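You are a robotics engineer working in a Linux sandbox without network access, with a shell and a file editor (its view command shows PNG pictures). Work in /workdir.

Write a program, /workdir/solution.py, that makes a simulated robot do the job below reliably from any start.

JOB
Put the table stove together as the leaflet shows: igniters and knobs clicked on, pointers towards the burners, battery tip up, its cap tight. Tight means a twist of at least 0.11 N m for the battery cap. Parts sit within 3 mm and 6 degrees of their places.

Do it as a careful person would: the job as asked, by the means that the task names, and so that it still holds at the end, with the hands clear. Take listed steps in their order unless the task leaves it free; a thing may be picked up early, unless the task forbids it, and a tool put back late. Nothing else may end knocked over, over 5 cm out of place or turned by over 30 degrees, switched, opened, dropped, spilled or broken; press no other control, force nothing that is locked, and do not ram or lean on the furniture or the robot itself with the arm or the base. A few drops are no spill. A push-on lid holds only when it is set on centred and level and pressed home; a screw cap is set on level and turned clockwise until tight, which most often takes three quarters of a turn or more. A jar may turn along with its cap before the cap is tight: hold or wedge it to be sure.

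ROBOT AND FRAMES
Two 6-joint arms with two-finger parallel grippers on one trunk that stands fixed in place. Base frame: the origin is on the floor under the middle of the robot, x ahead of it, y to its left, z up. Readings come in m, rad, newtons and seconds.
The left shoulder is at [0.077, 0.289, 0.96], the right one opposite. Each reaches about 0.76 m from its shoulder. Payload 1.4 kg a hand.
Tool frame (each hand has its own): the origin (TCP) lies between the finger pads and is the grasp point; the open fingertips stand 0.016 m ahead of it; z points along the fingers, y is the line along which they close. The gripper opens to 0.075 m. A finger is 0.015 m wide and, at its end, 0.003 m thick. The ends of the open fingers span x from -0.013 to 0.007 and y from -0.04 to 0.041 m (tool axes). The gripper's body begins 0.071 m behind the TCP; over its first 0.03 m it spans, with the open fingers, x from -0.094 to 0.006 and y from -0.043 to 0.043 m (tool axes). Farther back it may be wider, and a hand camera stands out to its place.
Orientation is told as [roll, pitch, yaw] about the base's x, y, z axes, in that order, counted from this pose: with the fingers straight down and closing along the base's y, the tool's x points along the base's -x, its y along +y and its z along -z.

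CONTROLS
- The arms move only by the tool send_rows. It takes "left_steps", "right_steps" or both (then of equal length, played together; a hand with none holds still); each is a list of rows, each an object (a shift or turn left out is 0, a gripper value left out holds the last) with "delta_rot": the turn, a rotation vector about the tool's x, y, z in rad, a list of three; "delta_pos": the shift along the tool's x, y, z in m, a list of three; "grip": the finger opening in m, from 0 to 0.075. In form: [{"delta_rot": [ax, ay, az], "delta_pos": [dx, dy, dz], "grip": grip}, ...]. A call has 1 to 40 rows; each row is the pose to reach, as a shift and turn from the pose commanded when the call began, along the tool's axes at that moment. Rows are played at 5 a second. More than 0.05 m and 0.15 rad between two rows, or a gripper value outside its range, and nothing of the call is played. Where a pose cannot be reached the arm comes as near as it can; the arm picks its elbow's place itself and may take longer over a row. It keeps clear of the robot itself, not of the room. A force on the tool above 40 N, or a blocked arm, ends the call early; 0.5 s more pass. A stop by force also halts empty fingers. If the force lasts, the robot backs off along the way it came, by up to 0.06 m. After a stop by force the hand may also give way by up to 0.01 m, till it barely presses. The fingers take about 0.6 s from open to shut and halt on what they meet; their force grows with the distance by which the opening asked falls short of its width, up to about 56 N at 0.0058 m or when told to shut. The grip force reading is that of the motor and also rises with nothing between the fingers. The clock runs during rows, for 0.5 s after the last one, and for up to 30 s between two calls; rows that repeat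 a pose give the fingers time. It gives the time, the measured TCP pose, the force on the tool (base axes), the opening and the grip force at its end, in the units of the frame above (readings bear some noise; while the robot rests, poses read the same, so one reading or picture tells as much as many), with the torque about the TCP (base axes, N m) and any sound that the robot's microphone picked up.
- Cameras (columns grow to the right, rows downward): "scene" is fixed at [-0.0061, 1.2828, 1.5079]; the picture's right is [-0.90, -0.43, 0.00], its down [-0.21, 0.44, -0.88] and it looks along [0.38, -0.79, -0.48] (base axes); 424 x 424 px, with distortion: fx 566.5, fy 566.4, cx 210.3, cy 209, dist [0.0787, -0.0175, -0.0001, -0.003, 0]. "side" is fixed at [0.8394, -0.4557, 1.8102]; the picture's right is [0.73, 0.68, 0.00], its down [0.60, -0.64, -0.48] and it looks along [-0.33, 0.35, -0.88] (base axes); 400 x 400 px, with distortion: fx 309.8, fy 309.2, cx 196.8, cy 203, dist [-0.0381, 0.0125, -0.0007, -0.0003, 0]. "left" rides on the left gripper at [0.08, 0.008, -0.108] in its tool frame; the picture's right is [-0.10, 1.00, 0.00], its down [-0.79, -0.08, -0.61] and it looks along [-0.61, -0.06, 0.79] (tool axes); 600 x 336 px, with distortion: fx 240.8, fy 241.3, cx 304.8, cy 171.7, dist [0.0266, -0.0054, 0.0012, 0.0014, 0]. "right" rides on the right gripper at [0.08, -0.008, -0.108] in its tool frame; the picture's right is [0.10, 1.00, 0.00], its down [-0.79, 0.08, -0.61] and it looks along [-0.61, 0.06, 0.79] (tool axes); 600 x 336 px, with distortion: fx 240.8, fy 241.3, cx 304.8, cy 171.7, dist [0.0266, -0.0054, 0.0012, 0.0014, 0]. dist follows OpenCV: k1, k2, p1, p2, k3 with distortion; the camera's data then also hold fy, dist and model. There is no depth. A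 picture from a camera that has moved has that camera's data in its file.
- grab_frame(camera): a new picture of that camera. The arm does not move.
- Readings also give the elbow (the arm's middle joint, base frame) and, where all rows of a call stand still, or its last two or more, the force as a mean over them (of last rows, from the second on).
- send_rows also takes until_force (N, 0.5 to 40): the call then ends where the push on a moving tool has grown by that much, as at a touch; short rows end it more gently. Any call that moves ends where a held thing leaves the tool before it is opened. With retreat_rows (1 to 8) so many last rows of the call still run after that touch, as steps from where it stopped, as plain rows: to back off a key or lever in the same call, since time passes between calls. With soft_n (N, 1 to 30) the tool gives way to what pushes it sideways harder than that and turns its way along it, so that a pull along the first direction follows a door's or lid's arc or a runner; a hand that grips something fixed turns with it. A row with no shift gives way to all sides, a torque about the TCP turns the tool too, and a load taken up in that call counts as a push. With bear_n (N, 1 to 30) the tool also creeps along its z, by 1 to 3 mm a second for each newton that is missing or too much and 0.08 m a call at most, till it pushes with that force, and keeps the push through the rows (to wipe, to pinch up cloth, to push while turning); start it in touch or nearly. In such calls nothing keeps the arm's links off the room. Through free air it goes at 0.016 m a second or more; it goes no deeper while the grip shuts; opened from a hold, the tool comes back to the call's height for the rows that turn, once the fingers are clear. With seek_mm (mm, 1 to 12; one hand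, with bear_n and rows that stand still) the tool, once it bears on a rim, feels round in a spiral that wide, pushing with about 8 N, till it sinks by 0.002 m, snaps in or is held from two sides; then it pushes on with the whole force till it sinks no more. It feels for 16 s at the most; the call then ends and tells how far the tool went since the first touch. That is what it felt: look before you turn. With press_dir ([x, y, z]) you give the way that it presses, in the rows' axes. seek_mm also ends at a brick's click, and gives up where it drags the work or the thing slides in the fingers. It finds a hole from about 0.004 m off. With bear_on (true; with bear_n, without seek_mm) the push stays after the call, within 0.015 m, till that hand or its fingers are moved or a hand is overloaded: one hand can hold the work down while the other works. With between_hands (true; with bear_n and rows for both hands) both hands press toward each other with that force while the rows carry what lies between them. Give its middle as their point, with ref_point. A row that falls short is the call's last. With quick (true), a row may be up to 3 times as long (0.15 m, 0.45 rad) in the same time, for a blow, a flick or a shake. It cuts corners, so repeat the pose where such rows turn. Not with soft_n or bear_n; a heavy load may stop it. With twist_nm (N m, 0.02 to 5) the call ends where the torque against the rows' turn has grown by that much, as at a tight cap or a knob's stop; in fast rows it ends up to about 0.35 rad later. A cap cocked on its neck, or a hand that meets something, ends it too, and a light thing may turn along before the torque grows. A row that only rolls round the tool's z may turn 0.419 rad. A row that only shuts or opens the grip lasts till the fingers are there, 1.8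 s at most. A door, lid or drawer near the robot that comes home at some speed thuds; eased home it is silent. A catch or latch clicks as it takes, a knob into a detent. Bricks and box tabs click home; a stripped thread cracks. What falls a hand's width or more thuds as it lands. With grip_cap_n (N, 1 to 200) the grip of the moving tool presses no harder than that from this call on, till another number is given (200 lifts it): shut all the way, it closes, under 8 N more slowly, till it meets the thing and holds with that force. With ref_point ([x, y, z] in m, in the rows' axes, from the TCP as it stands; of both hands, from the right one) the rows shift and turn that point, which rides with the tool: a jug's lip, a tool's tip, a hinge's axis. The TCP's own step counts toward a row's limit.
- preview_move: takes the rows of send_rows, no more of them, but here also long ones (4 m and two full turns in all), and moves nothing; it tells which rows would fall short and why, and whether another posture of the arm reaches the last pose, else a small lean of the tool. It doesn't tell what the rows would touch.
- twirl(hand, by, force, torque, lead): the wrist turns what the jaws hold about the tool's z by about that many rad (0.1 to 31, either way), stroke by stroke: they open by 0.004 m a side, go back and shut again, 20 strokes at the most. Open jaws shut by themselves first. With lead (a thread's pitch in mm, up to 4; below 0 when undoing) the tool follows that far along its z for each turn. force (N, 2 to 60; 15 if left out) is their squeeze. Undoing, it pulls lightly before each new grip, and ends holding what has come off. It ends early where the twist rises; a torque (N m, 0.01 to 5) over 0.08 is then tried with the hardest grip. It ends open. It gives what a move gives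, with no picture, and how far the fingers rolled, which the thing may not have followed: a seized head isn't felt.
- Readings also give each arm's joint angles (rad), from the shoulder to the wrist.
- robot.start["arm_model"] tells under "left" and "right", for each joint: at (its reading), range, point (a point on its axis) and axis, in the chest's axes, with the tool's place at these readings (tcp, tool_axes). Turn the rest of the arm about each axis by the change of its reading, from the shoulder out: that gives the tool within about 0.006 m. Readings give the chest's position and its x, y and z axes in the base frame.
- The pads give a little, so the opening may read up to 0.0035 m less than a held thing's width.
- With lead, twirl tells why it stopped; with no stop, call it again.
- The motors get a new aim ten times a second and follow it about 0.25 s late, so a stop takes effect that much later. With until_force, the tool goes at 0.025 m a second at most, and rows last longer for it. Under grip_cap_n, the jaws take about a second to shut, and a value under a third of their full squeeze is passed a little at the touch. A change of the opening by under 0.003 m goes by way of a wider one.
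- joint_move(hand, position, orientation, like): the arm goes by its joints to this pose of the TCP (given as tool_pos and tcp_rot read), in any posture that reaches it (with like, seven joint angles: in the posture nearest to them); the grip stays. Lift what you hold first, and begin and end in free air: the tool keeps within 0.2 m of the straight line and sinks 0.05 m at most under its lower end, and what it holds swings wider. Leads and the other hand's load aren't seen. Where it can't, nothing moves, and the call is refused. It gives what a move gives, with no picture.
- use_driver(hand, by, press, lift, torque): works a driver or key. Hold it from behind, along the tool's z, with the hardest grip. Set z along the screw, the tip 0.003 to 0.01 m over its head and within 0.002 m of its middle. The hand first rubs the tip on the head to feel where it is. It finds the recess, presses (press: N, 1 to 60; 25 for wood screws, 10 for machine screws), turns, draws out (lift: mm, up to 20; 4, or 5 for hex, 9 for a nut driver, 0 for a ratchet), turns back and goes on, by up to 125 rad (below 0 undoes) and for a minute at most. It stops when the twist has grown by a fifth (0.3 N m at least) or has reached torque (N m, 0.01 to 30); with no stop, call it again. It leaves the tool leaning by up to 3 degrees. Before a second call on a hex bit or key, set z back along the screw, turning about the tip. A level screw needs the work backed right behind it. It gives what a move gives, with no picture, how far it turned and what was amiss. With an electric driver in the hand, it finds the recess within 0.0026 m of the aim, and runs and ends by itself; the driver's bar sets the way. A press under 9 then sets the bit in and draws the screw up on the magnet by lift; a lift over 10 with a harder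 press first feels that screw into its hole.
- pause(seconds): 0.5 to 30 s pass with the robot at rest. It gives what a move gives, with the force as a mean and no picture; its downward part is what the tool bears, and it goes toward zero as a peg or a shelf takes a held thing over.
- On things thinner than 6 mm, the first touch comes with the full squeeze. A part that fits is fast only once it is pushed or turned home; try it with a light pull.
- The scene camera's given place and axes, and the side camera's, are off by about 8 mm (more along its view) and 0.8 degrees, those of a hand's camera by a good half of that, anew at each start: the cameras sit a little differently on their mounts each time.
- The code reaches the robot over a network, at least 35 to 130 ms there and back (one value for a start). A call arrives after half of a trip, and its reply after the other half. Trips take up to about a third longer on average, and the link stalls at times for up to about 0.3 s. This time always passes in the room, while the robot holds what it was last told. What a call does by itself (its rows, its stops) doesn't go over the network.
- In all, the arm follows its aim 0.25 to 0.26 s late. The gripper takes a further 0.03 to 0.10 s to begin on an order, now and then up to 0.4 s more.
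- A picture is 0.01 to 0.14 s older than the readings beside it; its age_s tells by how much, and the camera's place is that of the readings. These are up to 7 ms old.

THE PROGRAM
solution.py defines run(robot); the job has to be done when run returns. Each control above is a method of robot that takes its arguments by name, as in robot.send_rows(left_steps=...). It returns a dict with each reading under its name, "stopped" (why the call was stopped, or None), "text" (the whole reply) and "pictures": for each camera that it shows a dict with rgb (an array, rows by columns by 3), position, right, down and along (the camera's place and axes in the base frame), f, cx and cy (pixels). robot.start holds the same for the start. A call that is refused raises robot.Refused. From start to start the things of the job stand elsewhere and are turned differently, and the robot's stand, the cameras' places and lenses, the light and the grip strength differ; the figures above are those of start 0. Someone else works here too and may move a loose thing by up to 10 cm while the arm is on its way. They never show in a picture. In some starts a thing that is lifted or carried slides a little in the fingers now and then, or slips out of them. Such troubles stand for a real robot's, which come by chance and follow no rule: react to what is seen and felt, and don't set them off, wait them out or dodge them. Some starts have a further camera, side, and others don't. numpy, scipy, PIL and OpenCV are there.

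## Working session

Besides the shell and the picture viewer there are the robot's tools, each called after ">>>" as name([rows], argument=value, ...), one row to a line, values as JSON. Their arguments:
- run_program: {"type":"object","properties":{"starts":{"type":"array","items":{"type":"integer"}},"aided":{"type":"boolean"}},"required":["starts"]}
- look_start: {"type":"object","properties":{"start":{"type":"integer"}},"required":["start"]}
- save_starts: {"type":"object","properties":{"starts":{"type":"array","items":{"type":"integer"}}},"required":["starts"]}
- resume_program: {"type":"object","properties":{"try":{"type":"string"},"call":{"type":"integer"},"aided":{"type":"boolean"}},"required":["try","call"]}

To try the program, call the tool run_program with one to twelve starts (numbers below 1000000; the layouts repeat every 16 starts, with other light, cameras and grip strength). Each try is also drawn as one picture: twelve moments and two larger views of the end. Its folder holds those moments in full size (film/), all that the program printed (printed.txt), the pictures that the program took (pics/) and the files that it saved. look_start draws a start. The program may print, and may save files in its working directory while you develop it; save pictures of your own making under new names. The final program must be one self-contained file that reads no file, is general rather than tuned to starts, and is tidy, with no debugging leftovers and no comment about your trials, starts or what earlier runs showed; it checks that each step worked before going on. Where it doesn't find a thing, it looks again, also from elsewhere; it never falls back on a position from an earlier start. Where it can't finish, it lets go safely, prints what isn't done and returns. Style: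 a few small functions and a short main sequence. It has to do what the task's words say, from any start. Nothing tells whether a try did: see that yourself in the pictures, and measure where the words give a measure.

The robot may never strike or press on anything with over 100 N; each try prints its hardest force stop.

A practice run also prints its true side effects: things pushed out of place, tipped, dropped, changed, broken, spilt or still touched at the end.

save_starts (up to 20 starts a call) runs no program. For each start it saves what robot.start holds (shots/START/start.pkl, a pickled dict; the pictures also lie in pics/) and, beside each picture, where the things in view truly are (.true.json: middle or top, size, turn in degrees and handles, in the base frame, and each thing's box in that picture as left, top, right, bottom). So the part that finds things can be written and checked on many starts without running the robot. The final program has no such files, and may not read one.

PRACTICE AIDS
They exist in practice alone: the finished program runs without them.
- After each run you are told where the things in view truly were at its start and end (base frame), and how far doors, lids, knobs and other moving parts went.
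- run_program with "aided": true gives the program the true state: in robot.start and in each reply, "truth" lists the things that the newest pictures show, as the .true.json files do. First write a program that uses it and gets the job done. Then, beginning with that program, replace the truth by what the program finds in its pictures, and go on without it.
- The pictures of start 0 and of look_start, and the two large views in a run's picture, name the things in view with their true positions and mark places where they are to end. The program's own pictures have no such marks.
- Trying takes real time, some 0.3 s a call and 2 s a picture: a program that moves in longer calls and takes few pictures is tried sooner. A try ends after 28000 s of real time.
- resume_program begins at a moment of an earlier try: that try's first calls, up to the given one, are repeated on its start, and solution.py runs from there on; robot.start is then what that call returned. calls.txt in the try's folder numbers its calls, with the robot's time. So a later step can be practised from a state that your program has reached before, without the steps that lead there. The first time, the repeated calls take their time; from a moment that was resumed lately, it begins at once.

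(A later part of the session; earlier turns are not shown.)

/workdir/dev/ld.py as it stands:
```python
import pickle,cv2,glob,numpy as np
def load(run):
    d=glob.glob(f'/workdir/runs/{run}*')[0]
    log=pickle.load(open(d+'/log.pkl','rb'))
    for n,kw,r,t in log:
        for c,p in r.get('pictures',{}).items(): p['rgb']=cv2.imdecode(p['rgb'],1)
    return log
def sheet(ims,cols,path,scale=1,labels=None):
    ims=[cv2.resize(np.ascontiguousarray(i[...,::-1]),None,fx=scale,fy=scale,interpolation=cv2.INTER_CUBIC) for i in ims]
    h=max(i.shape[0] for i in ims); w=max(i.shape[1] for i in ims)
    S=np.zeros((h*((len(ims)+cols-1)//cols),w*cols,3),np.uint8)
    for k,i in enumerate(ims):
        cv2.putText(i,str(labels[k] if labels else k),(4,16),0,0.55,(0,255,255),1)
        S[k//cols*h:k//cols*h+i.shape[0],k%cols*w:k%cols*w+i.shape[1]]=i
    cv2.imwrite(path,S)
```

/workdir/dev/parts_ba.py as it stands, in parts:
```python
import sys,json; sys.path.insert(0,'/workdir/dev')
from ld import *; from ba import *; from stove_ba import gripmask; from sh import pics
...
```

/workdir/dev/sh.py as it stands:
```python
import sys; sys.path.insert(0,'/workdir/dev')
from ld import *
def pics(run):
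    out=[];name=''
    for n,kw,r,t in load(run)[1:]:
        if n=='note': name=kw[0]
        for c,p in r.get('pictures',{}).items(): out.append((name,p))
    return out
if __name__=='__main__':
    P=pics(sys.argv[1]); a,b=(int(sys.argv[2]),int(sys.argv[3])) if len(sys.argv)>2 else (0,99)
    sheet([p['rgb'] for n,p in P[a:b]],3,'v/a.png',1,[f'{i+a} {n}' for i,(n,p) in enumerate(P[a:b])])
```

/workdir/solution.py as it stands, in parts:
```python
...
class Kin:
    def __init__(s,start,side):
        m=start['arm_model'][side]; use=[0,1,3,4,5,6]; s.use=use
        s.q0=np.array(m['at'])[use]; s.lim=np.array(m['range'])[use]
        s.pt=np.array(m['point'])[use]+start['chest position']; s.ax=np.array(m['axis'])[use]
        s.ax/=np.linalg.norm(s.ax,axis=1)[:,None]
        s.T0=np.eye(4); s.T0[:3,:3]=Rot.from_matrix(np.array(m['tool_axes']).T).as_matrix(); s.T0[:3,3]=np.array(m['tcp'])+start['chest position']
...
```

View /workdir/v/a.png

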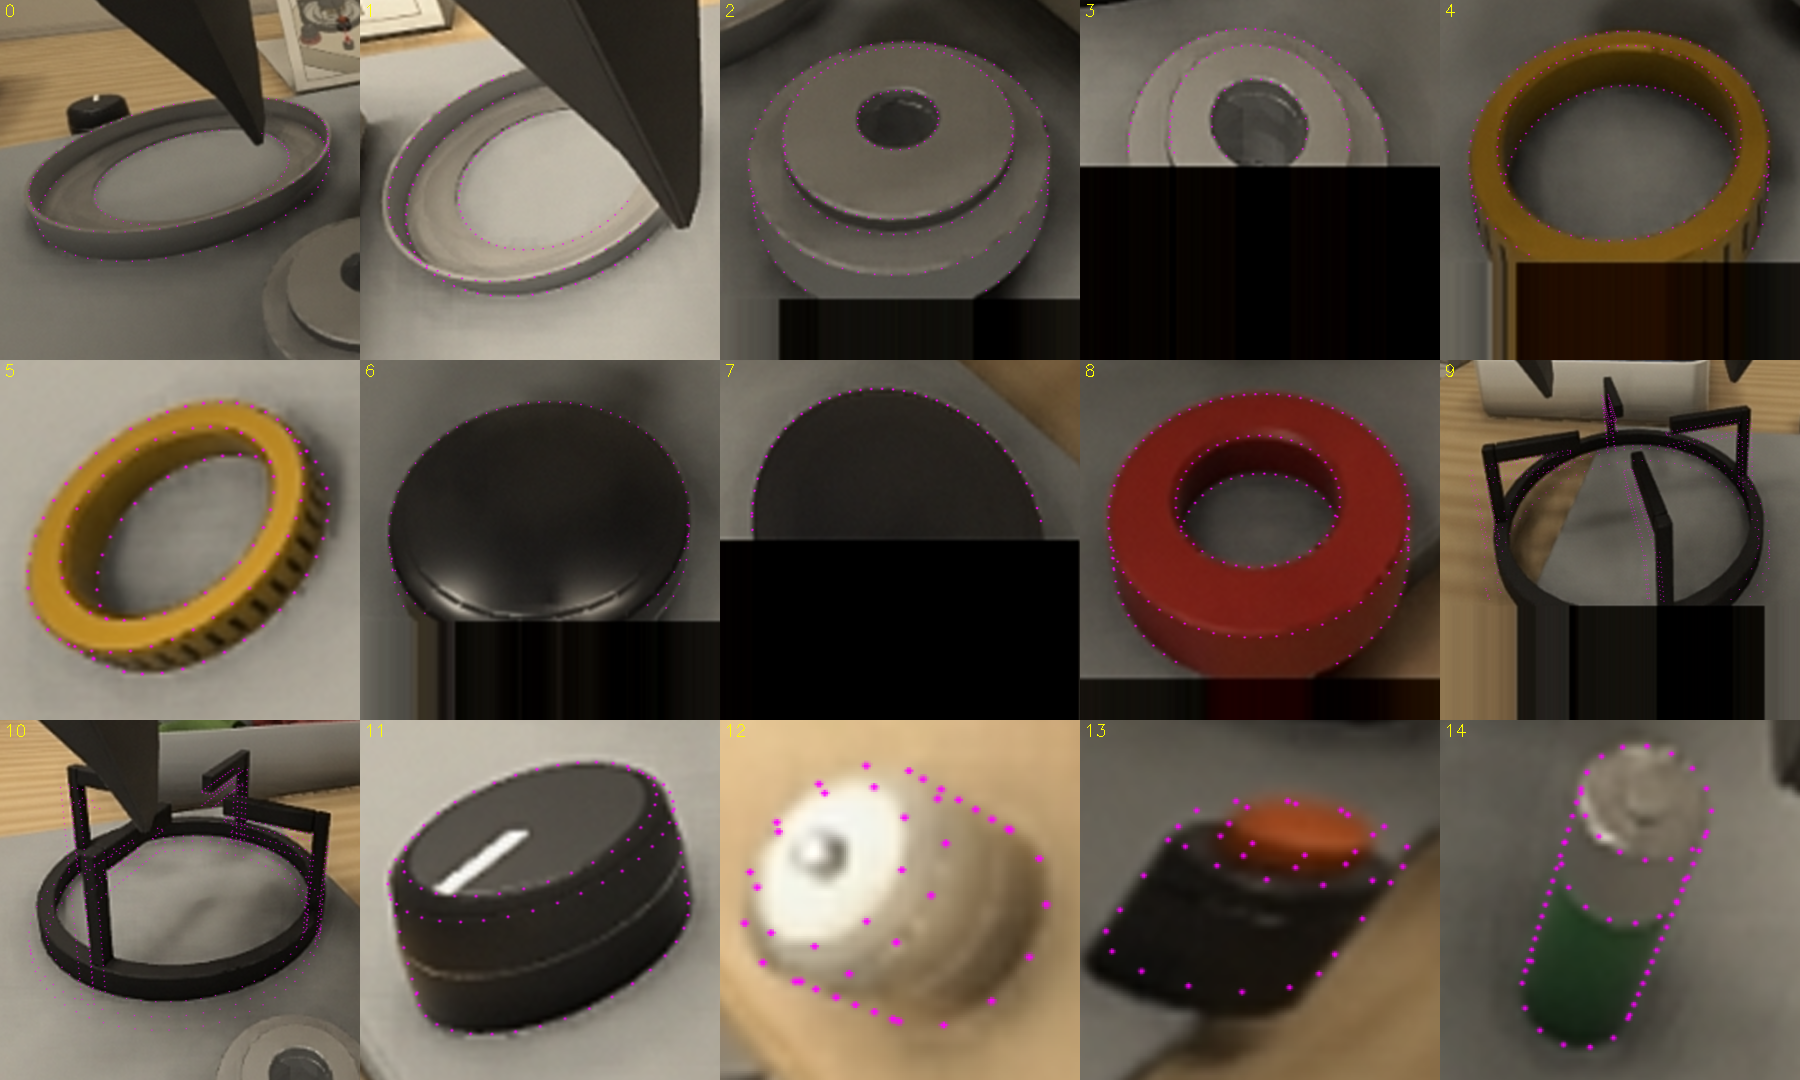

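```bash
cd /workdir
cat > src/10_geometry.py <<'E'
import itertools
from types import SimpleNamespace

import cv2
import numpy as np
from scipy import ndimage
from scipy.spatial.transform import Rotation

MM = 0.001
DEG = np.pi / 180
AHEAD, LEFT, UP = np.eye(3)
FINGERS_DOWN = np.diag([-1.0, 1.0, -1.0, 1.0])


# ---------------------------------------------------------------- poses (4 x 4 matrices)

def pose(at=(0, 0, 0), turn=(0, 0, 0)):
    T = np.eye(4)
    T[:3, :3] = cv2.Rodrigues(np.array(turn, float))[0] if np.ndim(turn) == 1 else turn
    T[:3, 3] = at
    return T


def turns(axis, angles):
    """One pose for each angle about the axis."""
    T = np.tile(np.eye(4), (len(angles), 1, 1))
    T[:, :3, :3] = Rotation.from_rotvec(np.outer(angles, axis)).as_matrix()
    return T


def rotvec(T):
    return Rotation.from_matrix(T[..., :3, :3]).as_rotvec()


def inverse(T):
    return np.linalg.inv(T)


def carry(T, points):
    return np.asarray(points, float) @ np.swapaxes(T[..., :3, :3], -1, -2) + (
        T[:3, 3] if T.ndim == 2 else T[..., None, :3, 3])


def nudged(T, step, pivot):
    """T after a shift (step[:3]) and a turn (step[3:]) about the pivot."""
    return pose(pivot + step[:3], step[3:]) @ pose(-pivot) @ T


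def step_between(A, B, pivot):
    """The step that nudges A to B."""
    change = B @ inverse(A)
    return np.r_[carry(change, pivot) - pivot, rotvec(change)]


def lever(arm):
    """Turns a step about some point into the same step about that point plus arm."""
    M = np.eye(6)
    M[:3, 3:] = np.cross(np.eye(3), arm).T
    return M


def both_axes(T):
    return np.kron(np.eye(2), T[:3, :3])


def spread(shift_mm, turn_deg):
    """The covariance of a step."""
    return np.diag(np.r_[np.ones(3) * shift_mm * MM, np.ones(3) * turn_deg * DEG] ** 2)


def norm(v):
    return np.linalg.norm(v, axis=-1)


def unit(v):
    return v / np.maximum(norm(v), 1e-12)[..., None]


def wrapped(angle, period=2 * np.pi):
    return (angle + period / 2) % period - period / 2


def tilt_of(T):
    return np.arccos(np.clip(T[2, 2], -1, 1))


def yaw_of(T):
    return np.arctan2(T[1, 0] - T[0, 1], T[0, 0] + T[1, 1])


def upright(T):
    return pose(T[:3, 3], UP * yaw_of(T))


E
cat > src/20_shapes.py <<'E'
# ---------------------------------------------------------------- shapes

class Shape:
    """A rigid thing made of discs (inner and outer radius, bottom, top[, x, y]) and bars (two corners), in mm.

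    Of a dark thing only the outline shows. Edges below `lowest` are not looked for.
    """

    def __init__(self, discs=(), bars=(), dark=False, lowest=-1000):
        self.discs = np.array([(*disc, 0, 0)[:6] for disc in discs], float).reshape(-1, 6) * MM
        self.bars = np.sort(np.array(bars, float).reshape(-1, 2, 3), axis=1) * MM
        self.dark = dark
        edges = np.concatenate([*self.rims(), *self.bar_edges()])
        edges = edges[(edges[:, 0, 2] >= lowest * MM) & (self.distance(edges[:, 0]) > -0.2 * MM)]
        self.points, self.steps, self.faces = edges[:, 0], edges[:, 1], edges[:, 2:]
        self.walls = np.array([(x, y, r, z0 + (z1 - z0) * (k + 0.5) / n, (z1 - z0) / n, side)
                               for _, r, z0, z1, x, y in self.discs for n in [int((z1 - z0) / (2 * MM))]
                               for k in range(n) for side in (-1, 1)]).reshape(-1, 6)

    def rims(self):
        """Points on the discs' edges, each with its step along the edge and the normals of its two faces."""
        for inner, outer, bottom, top, x, y in self.discs:
            for (r, out), (z, up) in itertools.product(((outer, 1), (inner, -1)), ((bottom, -1), (top, 1))):
                if r > 0:
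                    n = int(np.clip(r / MM * 3, 16, 84))
                    radial = turns(UP, (np.arange(n) + 0.5) * 2 * np.pi / n)[:, :3, 0]
                    yield np.stack([[x, y, z] + r * radial, np.cross(UP, radial) * 2 * np.pi * r / n,
                                    out * radial, up * UP + 0 * radial], 1)

    def bar_edges(self):
        for corners, i, a, b in itertools.product(self.bars, range(3), (0, 1), (0, 1)):
            j, k = (i + 1) % 3, (i + 2) % 3
            n = int(np.clip((corners[1, i] - corners[0, i]) / (4 * MM), 1, 50))
            edge = np.zeros((n, 4, 3))
            edge[:, 1, i] = (corners[1, i] - corners[0, i]) / n
            edge[:, 0, i] = corners[0, i] + (np.arange(n) + 0.5) * edge[:, 1, i]
            edge[:, 0, j], edge[:, 0, k] = corners[a, j], corners[b, k]
            edge[:, 2, j], edge[:, 3, k] = 2 * a - 1, 2 * b - 1
            yield edge

    def edges(self, eye):
        """The edge points that face the eye, with their steps along the edge and their outward directions."""
        facing = np.einsum("nfi,ni->nf", self.faces, eye - self.points) > 0
        shown = facing.sum(1) == 1 if self.dark else facing.any(1)
        x, y, r, z, height, side = self.walls.T
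        angle = np.arctan2(eye[1] - y, eye[0] - x)
        angle += side * np.arccos(np.minimum(r / (np.hypot(eye[0] - x, eye[1] - y) + 1e-9), 1))
        radial = np.c_[np.cos(angle), np.sin(angle), 0 * angle]
        return (np.vstack([self.points[shown], np.c_[x, y, z] + r[:, None] * radial]),
                np.vstack([self.steps[shown], np.outer(height, UP)]),
                np.vstack([self.faces[shown].sum(1), radial]))

    def hides(self, points, eye, skin=0.3 * MM):
        """Whether the shape stands between each point and the eye."""
        ray = (eye - points + 1e-9)[:, None]
        inner, outer, bottom, top = self.discs.T[:4]
        a, b = ((z - points[:, 2:]) / ray[..., 2] for z in (bottom + skin, top - skin))
        enter, leave = np.maximum(np.minimum(a, b), 0), np.minimum(np.maximum(a, b), 1)
        offset, flat = points[:, None, :2] - self.discs[:, 4:], ray[..., :2]
        nearest = np.clip(-(offset * flat).sum(-1) / (flat ** 2).sum(-1), enter, leave)
        near, first, last = (norm(offset + t[..., None] * flat) for t in (nearest, enter, leave))
        hidden = ((enter < leave) & (near < outer - skin) & (np.maximum(first, last) > inner + skin)).any(1)
        a, b = (self.bars[:, 0] + skin - points[:, None]) / ray, (self.bars[:, 1] - skin - points[:, None]) / ray
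        enter, leave = np.minimum(a, b).max(-1), np.maximum(a, b).min(-1)
        return hidden | (np.maximum(enter, 0) < np.minimum(leave, 1)).any(1)

    def distance(self, points):
        """From each point to the shape; below zero inside it."""
        def outside(gaps):
            return norm(np.maximum(gaps, 0)) + np.minimum(gaps.max(-1), 0)

        inner, outer, bottom, top = self.discs.T[:4]
        r, z = norm(points[:, None, :2] - self.discs[:, 4:]), points[:, 2:]
        gaps = np.stack([np.maximum(r - outer, np.where(inner > 0, inner - r, -1)), np.maximum(bottom - z, z - top)], -1)
        bar_gaps = np.maximum(self.bars[:, 0] - points[:, None], points[:, None] - self.bars[:, 1])
        return np.hstack([outside(gaps), outside(bar_gaps)]).min(1)


E
cat > src/30_vision.py <<'E'
# ---------------------------------------------------------------- fitting shapes to pictures

def camera_pose(picture):
    axes = np.array([picture["right"], picture["down"], picture["along"]]).T
    return pose(picture["position"], Rotation.from_matrix(axes).as_matrix())


def gradients(image, blur=0.8):
    x = np.arange(-3, 4)
    bell = np.exp(-0.5 * (x / blur) ** 2)
    slope, bell = x * bell / (x * x * bell).sum(), bell / bell.sum()
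    return cv2.sepFilter2D(image, cv2.CV_32F, slope, bell), cv2.sepFilter2D(image, cv2.CV_32F, bell, slope)


def edge_field(gx, gy, soft=4.0):
    """The edges' directions as cosine and sine of twice their angle, near unit length for a clear edge."""
    power = (gx * gx + gy * gy).sum(-1) + soft ** 2
    return (gx * gx - gy * gy).sum(-1) / power, 2 * (gx * gy).sum(-1) / power


class View:
    """A picture, the pose of its camera, and the pixels that the hand leaves free."""

    def __init__(self, picture, camera):
        self.lens, self.rgb, self.camera = picture, picture["rgb"], camera
        self.gx, self.gy = gradients(self.rgb)
        self.free = np.zeros(self.rgb.shape[:2], np.uint8)
        self.free[4:-3, 3:-3] = 1
        self.fields = None

    @property
    def eye(self):
        return self.camera[:3, 3]

    def pixel(self, points):
        lens, local = self.lens, (points - self.eye) @ self.camera[:3, :3]
        depth = np.maximum(local[..., 2], 0.005)
        x, y = local[..., 0] / depth, local[..., 1] / depth
        k1, k2, p1, p2 = lens["dist"][:4]
        r2 = np.minimum(x * x + y * y, 3)
        bulge = 1 + k1 * r2 + k2 * r2 * r2
        return np.stack([lens["f"] * (x * bulge + 2 * p1 * x * y + p2 * (r2 + 2 * x * x)) + lens["cx"],
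                         lens["fy"] * (y * bulge + p1 * (r2 + 2 * y * y) + 2 * p2 * x * y) + lens["cy"]], -1)

    def at(self, image, pixels):
        u, v = (pixels[..., 0] + 0.5).astype(int), (pixels[..., 1] + 0.5).astype(int)
        return image[np.clip(v, 0, image.shape[0] - 1), np.clip(u, 0, image.shape[1] - 1)]

    def shows(self, points):
        return (self.at(self.free, self.pixel(points)) > 0) & ((points - self.eye) @ self.camera[:3, 2] > 0.02)

    def edges_near(self, pixels, normals, dark, reach):
        """Offsets and weights of the three clearest edges along each normal."""
        offsets = np.arange(-reach, reach + 0.01, 0.5)
        grid = (pixels[:, None] + offsets[:, None] * normals[:, None]).astype(np.float32)
        gx, gy = (cv2.remap(g, grid, None, cv2.INTER_CUBIC, borderMode=cv2.BORDER_REPLICATE) for g in (self.gx, self.gy))
        nx, ny = normals.T[..., None, None].astype(np.float32)
        across, along = gx * nx + gy * ny, norm(gy * nx - gx * ny)
        across = np.where(dark[:, None], across.sum(-1) / 3 ** 0.5, norm(across))
        before, here, after = across[:, :-2], across[:, 1:-1], across[:, 2:]
        peaks = np.where((here >= before) & (here > after), np.maximum(here - 1.3 * along[:, 1:-1], 0), 0)
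        places = offsets[1:-1] + 0.25 * (before - after) / np.minimum(before - 2 * here + after, -1e-6)
        best = np.argsort(-peaks, 1)[:, :3]
        peaks = np.take_along_axis(peaks, best, 1)
        return np.take_along_axis(places, best, 1), peaks ** 2 / (peaks ** 2 + 9) * np.sqrt(peaks / (peaks[:, :1] + 1e-6))

    def rough_match(self, pixels, normals, dark):
        """How well each set of pixels lies on edges that run across the normals."""
        if self.fields is None:
            gx, gy = self.gx.sum(-1), self.gy.sum(-1)
            length = np.sqrt(gx * gx + gy * gy + 20 ** 2)
            fields = np.dstack([*edge_field(self.gx, self.gy), gx / length, gy / length])
            self.fields = cv2.GaussianBlur(fields * self.free[..., None], (0, 0), 1.2)
        nx, ny = normals.T
        wanted = np.c_[~dark * (nx * nx - ny * ny), ~dark * 2 * nx * ny, dark * nx, dark * ny]
        return np.einsum("snk,nk->s", self.at(self.fields, pixels), wanted.astype(np.float32))


def edges_in(view, things, others=(), motion=np.eye(4)):
    """The edge points of the things that the view shows, once they have moved by `motion`."""
    placed = [(thing.shape, motion @ thing.pose) for thing in things]
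    found = []
    for shape, T in placed:
        points, steps, outward = shape.edges(carry(inverse(T), view.eye))
        found.append(np.c_[carry(T, points), steps @ T[:3, :3].T, outward @ T[:3, :3].T, np.full(len(points), shape.dark)])
    found = np.vstack(found)
    found = found[view.shows(found[:, :3])]
    for shape, T in placed + [(thing.shape, thing.pose) for thing in others]:
        back = inverse(T)
        found = found[~shape.hides(carry(back, found[:, :3]), carry(back, view.eye))]
    back = inverse(motion)
    return SimpleNamespace(points=carry(back, found[:, :3]), steps=found[:, 3:6] @ back[:3, :3].T,
                           outward=found[:, 6:9] @ back[:3, :3].T, dark=found[:, 9] > 0)


def projected(view, edges, step, pivot):
    """Pixels, normals and lengths of the edge points after the step, and how a further step moves the pixels."""
    motion = nudged(np.eye(4), step, pivot)
    points = carry(motion, edges.points)
    shifts = np.stack([0 * points, 0.01 * edges.steps @ motion[:3, :3].T, 1e-5 * edges.outward @ motion[:3, :3].T,
                       *(1e-5 * axis + 0 * points for axis in np.eye(3))])
    pixels = view.pixel(points + shifts)
    along, outward, by_shift = pixels[1] - pixels[0], pixels[2] - pixels[0], (pixels[3:] - pixels[0]).transpose(1, 2, 0) / 1e-5
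    normals = unit(along[:, ::-1] * [-1, 1])
    normals *= np.where((normals * outward).sum(1) < 0, -1, 1)[:, None]
    by_turn = np.cross((points - pivot - step[:3])[:, None], by_shift)
    return pixels[0], normals, 100 * norm(along), np.concatenate([by_shift, by_turn], -1)


def refine(view, edges, pivot, cov, step, scales):
    """Draws the edge points to the picture's edges; cov holds the step near zero."""
    prior = np.linalg.inv(cov + 1e-12 * np.eye(6))
    for scale in scales:
        pixels, normals, lengths, moves = projected(view, edges, step, pivot)
        slopes = np.einsum("nk,nki->ni", normals, moves)
        offsets, weights = view.edges_near(pixels, normals, edges.dark, max(2.5 * scale, 2.5))
        trust, change = np.minimum(lengths / 3, 1)[:, None] / max(scale, 0.7) ** 2, np.zeros(6)
        for _ in range(4):
            pull = weights * np.exp(-0.5 * ((offsets - (slopes @ change)[:, None]) / scale) ** 2)
            pull *= trust / (pull.sum(1, keepdims=True) + 0.15)
            information = (slopes.T * pull.sum(1)) @ slopes + prior
            change = np.linalg.solve(information, slopes.T @ (pull * offsets).sum(1) - prior @ step)
        step = step + change
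    met = (weights * np.exp(-0.5 * ((offsets - (slopes @ change)[:, None]) / 0.7) ** 2)).max(1)
    return SimpleNamespace(step=step, cov=np.linalg.inv(information), support=met @ lengths / lengths.sum(),
                           length=lengths.sum(), surprise=np.sqrt(step @ prior @ step))


def rough_steps(view, edges, pivot, cov, count):
    """The most promising among many steps drawn from cov."""
    pixels, normals, _, moves = (a[::1 + len(edges.points) // 150] for a in projected(view, edges, np.zeros(6), pivot))
    steps = np.random.default_rng(0).multivariate_normal(np.zeros(6), cov, 2500, method="eigh")
    shifts = (steps @ moves.reshape(-1, 6).T).astype(np.float32).reshape(len(steps), -1, 2)
    scores = view.rough_match(pixels.astype(np.float32) + shifts, normals, edges.dark[::1 + len(edges.points) // 150])
    return steps[np.argsort(-scores)[:count]]


def fit(view, things, pivot, cov, others=(), tries=4):
    """The step about the pivot that lays the things on the picture's edges, and the share of them that is met."""
    nothing = SimpleNamespace(step=np.zeros(6), cov=cov, support=0.0, length=0.0, surprise=0.0)
    edges = edges_in(view, things, others)
    if len(edges.points) < 12:
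        return nothing
    starts = [np.zeros(6), *(rough_steps(view, edges, pivot, cov, tries) if tries else ())]
    best = max((refine(view, edges, pivot, cov, start, (2.5, 1.5, 1.0)) for start in starts),
               key=lambda found: found.support - 0.004 * found.surprise ** 2)
    edges = edges_in(view, things, others, nudged(np.eye(4), best.step, pivot))
    return refine(view, edges, pivot, cov, best.step, (1.5, 1.0, 0.7, 0.5)) if len(edges.points) >= 12 else nothing


class Plane:
    """A view laid flat on a level plane over the table."""
    CELL = 1.5 * MM
    X, Y = np.arange(0.16, 0.86, CELL), np.arange(-0.78, 0.78, CELL)

    def __init__(self, view, height):
        self.height = height
        x, y = self.X[abs(self.X - view.eye[0]) < 0.5], self.Y[abs(self.Y - view.eye[1]) < 0.45]
        self.points = np.dstack([*np.meshgrid(x, y, indexing="ij"), np.full((len(x), len(y)), height)]).astype(np.float32)
        self.pixels = view.pixel(self.points).astype(np.float32)
        self.free = view.shows(self.points).astype(np.float32)
        self.rgb = self.laid(view.rgb)
        self.field = [f * self.free for f in edge_field(*gradients(self.rgb))]

    def laid(self, image):
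        return cv2.remap(image, self.pixels, None, cv2.INTER_LINEAR, borderMode=cv2.BORDER_REPLICATE)

    def grid(self, radius):
        reach = int(radius / self.CELL) + 3
        return np.mgrid[-reach:reach + 1, -reach:reach + 1].astype(np.float32) * self.CELL

    def circles(self, radius):
        """For each place, how much of a circle round it runs along edges."""
        down, across = self.grid(radius)
        ring = np.exp(-0.5 * ((np.hypot(down, across) - radius) / self.CELL) ** 2)
        twice = 2 * np.arctan2(down, across)
        votes = sum(cv2.filter2D(f, -1, ring * g(twice)) for f, g in zip(self.field, (np.cos, np.sin)))
        return votes / np.maximum(cv2.filter2D(self.free, -1, ring), 0.6 * ring.sum())

    def peaks(self, score, count, apart):
        size = int(apart / self.CELL) | 1
        rows, columns = np.nonzero(score >= cv2.dilate(score, np.ones((size, size))).clip(1e-3))
        best = np.argsort(-score[rows, columns])[:count]
        return [(score[i, j], self.points[i, j].astype(float)) for i, j in zip(rows[best], columns[best])]


E
cat > dev/build.py <<'E'
import glob,sys
def core(upto='99'):
    return ''.join(open(f).read() for f in sorted(glob.glob('/workdir/src/*.py')) if f.split('/')[-1][:2]<=upto)
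if __name__=='__main__':
    extra=''.join('\n'+open(f).read() for f in sys.argv[1:])
    open('/workdir/solution.py','w').write(core()+extra)
    compile(open('/workdir/solution.py').read(),'solution.py','exec')
E
cat > dev/dv.py <<'E'
import sys; sys.path.insert(0,'/workdir/dev')
import os; os.environ['OPENBLAS_NUM_THREADS']='1'
import build,pickle,time,glob,json
from ld import *
open('/workdir/dev/_core.py','w').write(build.core())
from _core import *
np.set_printoptions(linewidth=200,suppress=True,precision=2)
def Th(shape,T): return SimpleNamespace(shape=shape,pose=T)
def overlay(view,things,k=3,others=(),color=(255,0,255),im=None):
    if im is None: im=cv2.resize(view.rgb,None,fx=k,fy=k,interpolation=cv2.INTER_CUBIC)
    if things:
        e=edges_in(view,things,others)
        for u in (view.pixel(e.points)+0.5)*k-0.5: cv2.circle(im,tuple(np.round(u*16).astype(int)),int(16*max(0.6,k/5)),color,-1,cv2.LINE_AA,4)
    return im
def zoom(view,things,size=360,others=(),margin=0.65,show=True):
    uv=view.pixel(np.vstack([carry(t.pose,t.shape.points) for t in things])); c=(uv.max(0)+uv.min(0))/2; h=max((uv.max(0)-uv.min(0)).max()*margin,20); k=size/2/h
    im=cv2.warpAffine(view.rgb,np.array([[-k,0,size/2+k*c[0]],[0,-k,size/2+k*c[1]]]),(size,size),flags=cv2.INTER_CUBIC)
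    if show:
        for u in size/2-k*(view.pixel(edges_in(view,things,others).points)-c): cv2.circle(im,tuple(np.round(u*16).astype(int)),16,(255,0,255),-1,cv2.LINE_AA,4)
    return im
E
cat > dev/ba2.py <<'E'
from dv import *
def bundle(make,par,V,free,scales=(1.5,1.5,1,1,.7,.7,.5,.5,.5),psig=2.0):
    """V: dicts view,T,cov,mid[,others]; shape params by nearest-point differences"""
    from scipy.spatial import cKDTree
    par=dict(par); p0=np.array([par[k] for k in free],float)
    for sc in scales:
        sh=make(par); shs=[make({**par,k:par[k]+0.02}) for k in free]; cur=np.array([par[k] for k in free],float)
        A=np.eye(len(free))/psig**2; b=(p0-cur)/psig**2
        for v in V:
            view=v['view']; piv=carry(v['T'],v['mid']); e=edges_in(view,[Th(sh,v['T'])],v.get('others',()))
            if len(e.points)<12: continue
            f=refine(view,e,piv,v['cov'],np.zeros(6),(sc,sc)); v['T']=T=nudged(v['T'],f.step,piv); v['q']=f.support
            e=edges_in(view,[Th(sh,T)],v.get('others',())); uv,n,L,M=projected(view,e,np.zeros(6),piv); J=np.einsum('nk,nki->ni',n,M)
            at,w=view.edges_near(uv,n,e.dark,max(2.5*sc,2.5)); eye=carry(inverse(T),view.eye); Jp=[]
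            for s2 in shs:
                P=carry(T,s2.edges(eye)[0]); d,i=cKDTree(P).query(e.points); Jp.append(np.where(d<4e-5,((view.pixel(P[i])-uv)*n).sum(1)/0.02,0))
            Jp=np.array(Jp).T
            k=w*np.exp(-0.5*(at/sc)**2); k/=k.sum(1,keepdims=True)+0.15; k*=np.minimum(L/3,1)[:,None]; W=k.sum(1); y=(k*at).sum(1)
            Hc=np.linalg.inv((J.T*W)@J+0.5*np.linalg.inv(v['cov'])); B=(Jp.T*W)@J
            A+=(Jp.T*W)@Jp-B@Hc@B.T; b+=Jp.T@y-B@Hc@(J.T@y)
        for k,x in zip(free,np.linalg.solve(A,b)*1.3): par[k]+=x
    print({k:round(float(par[k]),2) for k in free},'q',np.mean([v.get('q',0) for v in V]).round(3),'n',len(V))
    return par
E
cat > dev/parts_ba2.py <<'E'
from ba2 import *
from sh import pics
O=lambda p:type('o',(),p)
def pan(p):
    g=O(p); bars=[]
    for a in range(4):
        R=pose(turn=UP*a*np.pi/2)[:3,:3]
        bars+=[(R@[g.rq,-g.w,4],R@[g.rp,g.w,g.h]),(R@[g.ra,-g.wa,g.za],R@[g.rq+1,g.wa,g.h])]
    return Shape([(g.ri,g.r,0,g.hr)],bars,True)
def bcap(p):
    g=O(p); return Shape([(0,g.r,0,g.z1),(0,g.rt,g.z1,g.h)])
def knob(p):
    g=O(p); return Shape([(0,g.r,0,g.z1),(0,g.rt,10,g.h)],dark=True)
def cap(p):
    g=O(p); return Shape([(0,g.r,g.z0,g.z1),(0,g.r-8,0,g.z1-1),(0,g.r*0.6,g.z0+1,g.h)],dark=True)
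def mk(p):
    v=View(p,camera_pose(p)); cv2.fillPoly(v.free,[np.array([(238,130),(90,265),(140,336),(470,336),(500,265),(368,130),(352,250),(258,250)])],0); return v
PS={n:[mk(p) for _,p in pics('004_start%d'%n)] for n in (15,31,47)}
M={'Lpan':(pan,dict(r=73.5,ri=67.5,hr=9,rp=73.5,rq=67.5,w=2.5,wa=2.5,h=55.5,za=48,ra=25),['r'],[(15,10,310,35),(15,11,318,62),(15,3,515,130),(15,5,330,178)]),
'Span':(pan,dict(r=65.5,ri=59.5,hr=9,rp=65.5,rq=59.5,w=2.5,wa=2.5,h=55.5,za=48,ra=20),['r'],[(31,11,283,105),(31,1,350,112),(31,3,263,135),(31,0,335,172)]),
'bcap':(bcap,dict(r=16,z1=16,rt=10,h=19),['r'],[(31,8,158,32),(15,6,45,293),(15,7,57,210)]),
'knob':(knob,dict(r=17,z1=19,rt=15,h=22),['r'],[(31,6,430,126),(31,7,487,72),(31,8,484,165),(31,9,558,105),(15,7,161,154),(47,0,518,30),(15,9,401,108),(15,8,389,106)]),
'Lcap':(cap,dict(r=30,z0=5,z1=10,h=13.3),['r','z0'],[(15,4,318,100),(15,5,318,35),(47,2,572,228)]),
}
ims=[]
for name in M:
    make,par,fixed,obs=M[name]; sh=make(par); V=[]; h=par['h']*MM
    for r,i,u,v in obs:
        view=PS[r][i]; p=view.lens; d=view.camera[:3,:3]@[(u-p['cx'])/p['f'],(v-p['cy'])/p['fy'],1]; X=view.eye+d*(0.75+h/2-view.eye[2])/d[2]; best=[]
        cov=spread(5,[8,8,8] if name=='bcap' else [4,4,6]); cov[:3,:3]+=np.outer(X-view.eye,X-view.eye)*0.08**2
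        for yaw in (np.arange(6)*15*DEG if 'pan' in name else [0]):
            T=pose(X-UP*h/2,UP*yaw); f=fit(view,[Th(sh,T)],X,cov,tries=8); best.append((f.support,nudged(T,f.step,X)))
        V.append(dict(view=view,T=max(best,key=lambda b:b[0])[1],cov=spread(10,3),mid=[0,0,h/2]))
    print(name); par=bundle(make,par,V,[k for k in par if k not in fixed]); sh=make(par); print(np.array([v['q'] for v in V]))
    ims+=[zoom(v['view'],[Th(sh,v['T'])]) for v in V[:3]]
sheet(ims,5,'v/a.png')
E
cd /workdir && time python dev/parts_ba2.py
```

```text
Lpan
{'ri': 66.9, 'hr': 9.33, 'rp': 72.86, 'rq': 67.91, 'w': 2.69, 'wa': 2.84, 'h': 54.26, 'za': 46.56, 'ra': 25.31} q 0.616 n 4
[0.41 0.87 0.32 0.86]
Span
{'ri': 59.34, 'hr': 10.2, 'rp': 64.79, 'rq': 59.25, 'w': 2.51, 'wa': 2.77, 'h': 55.02, 'za': 46.99, 'ra': 18.59} q 0.617 n 4
[0.31 0.5  0.85 0.81]
bcap
{'z1': 18.01, 'rt': 9.51, 'h': 23.59} q 0.676 n 3
[0.78 0.62 0.63]
knob
{'z1': 15.38, 'rt': 16.22, 'h': 19.83} q 0.867 n 8
[0.97 0.91 0.97 0.92 0.9  0.94 0.64 0.68]
Lcap
{'z1': 9.81, 'h': 15.54} q 0.662 n 3
[0.67 0.6  0.72]
real	0m5.540s
user	0m5.007s
sys	0m0.450s
```

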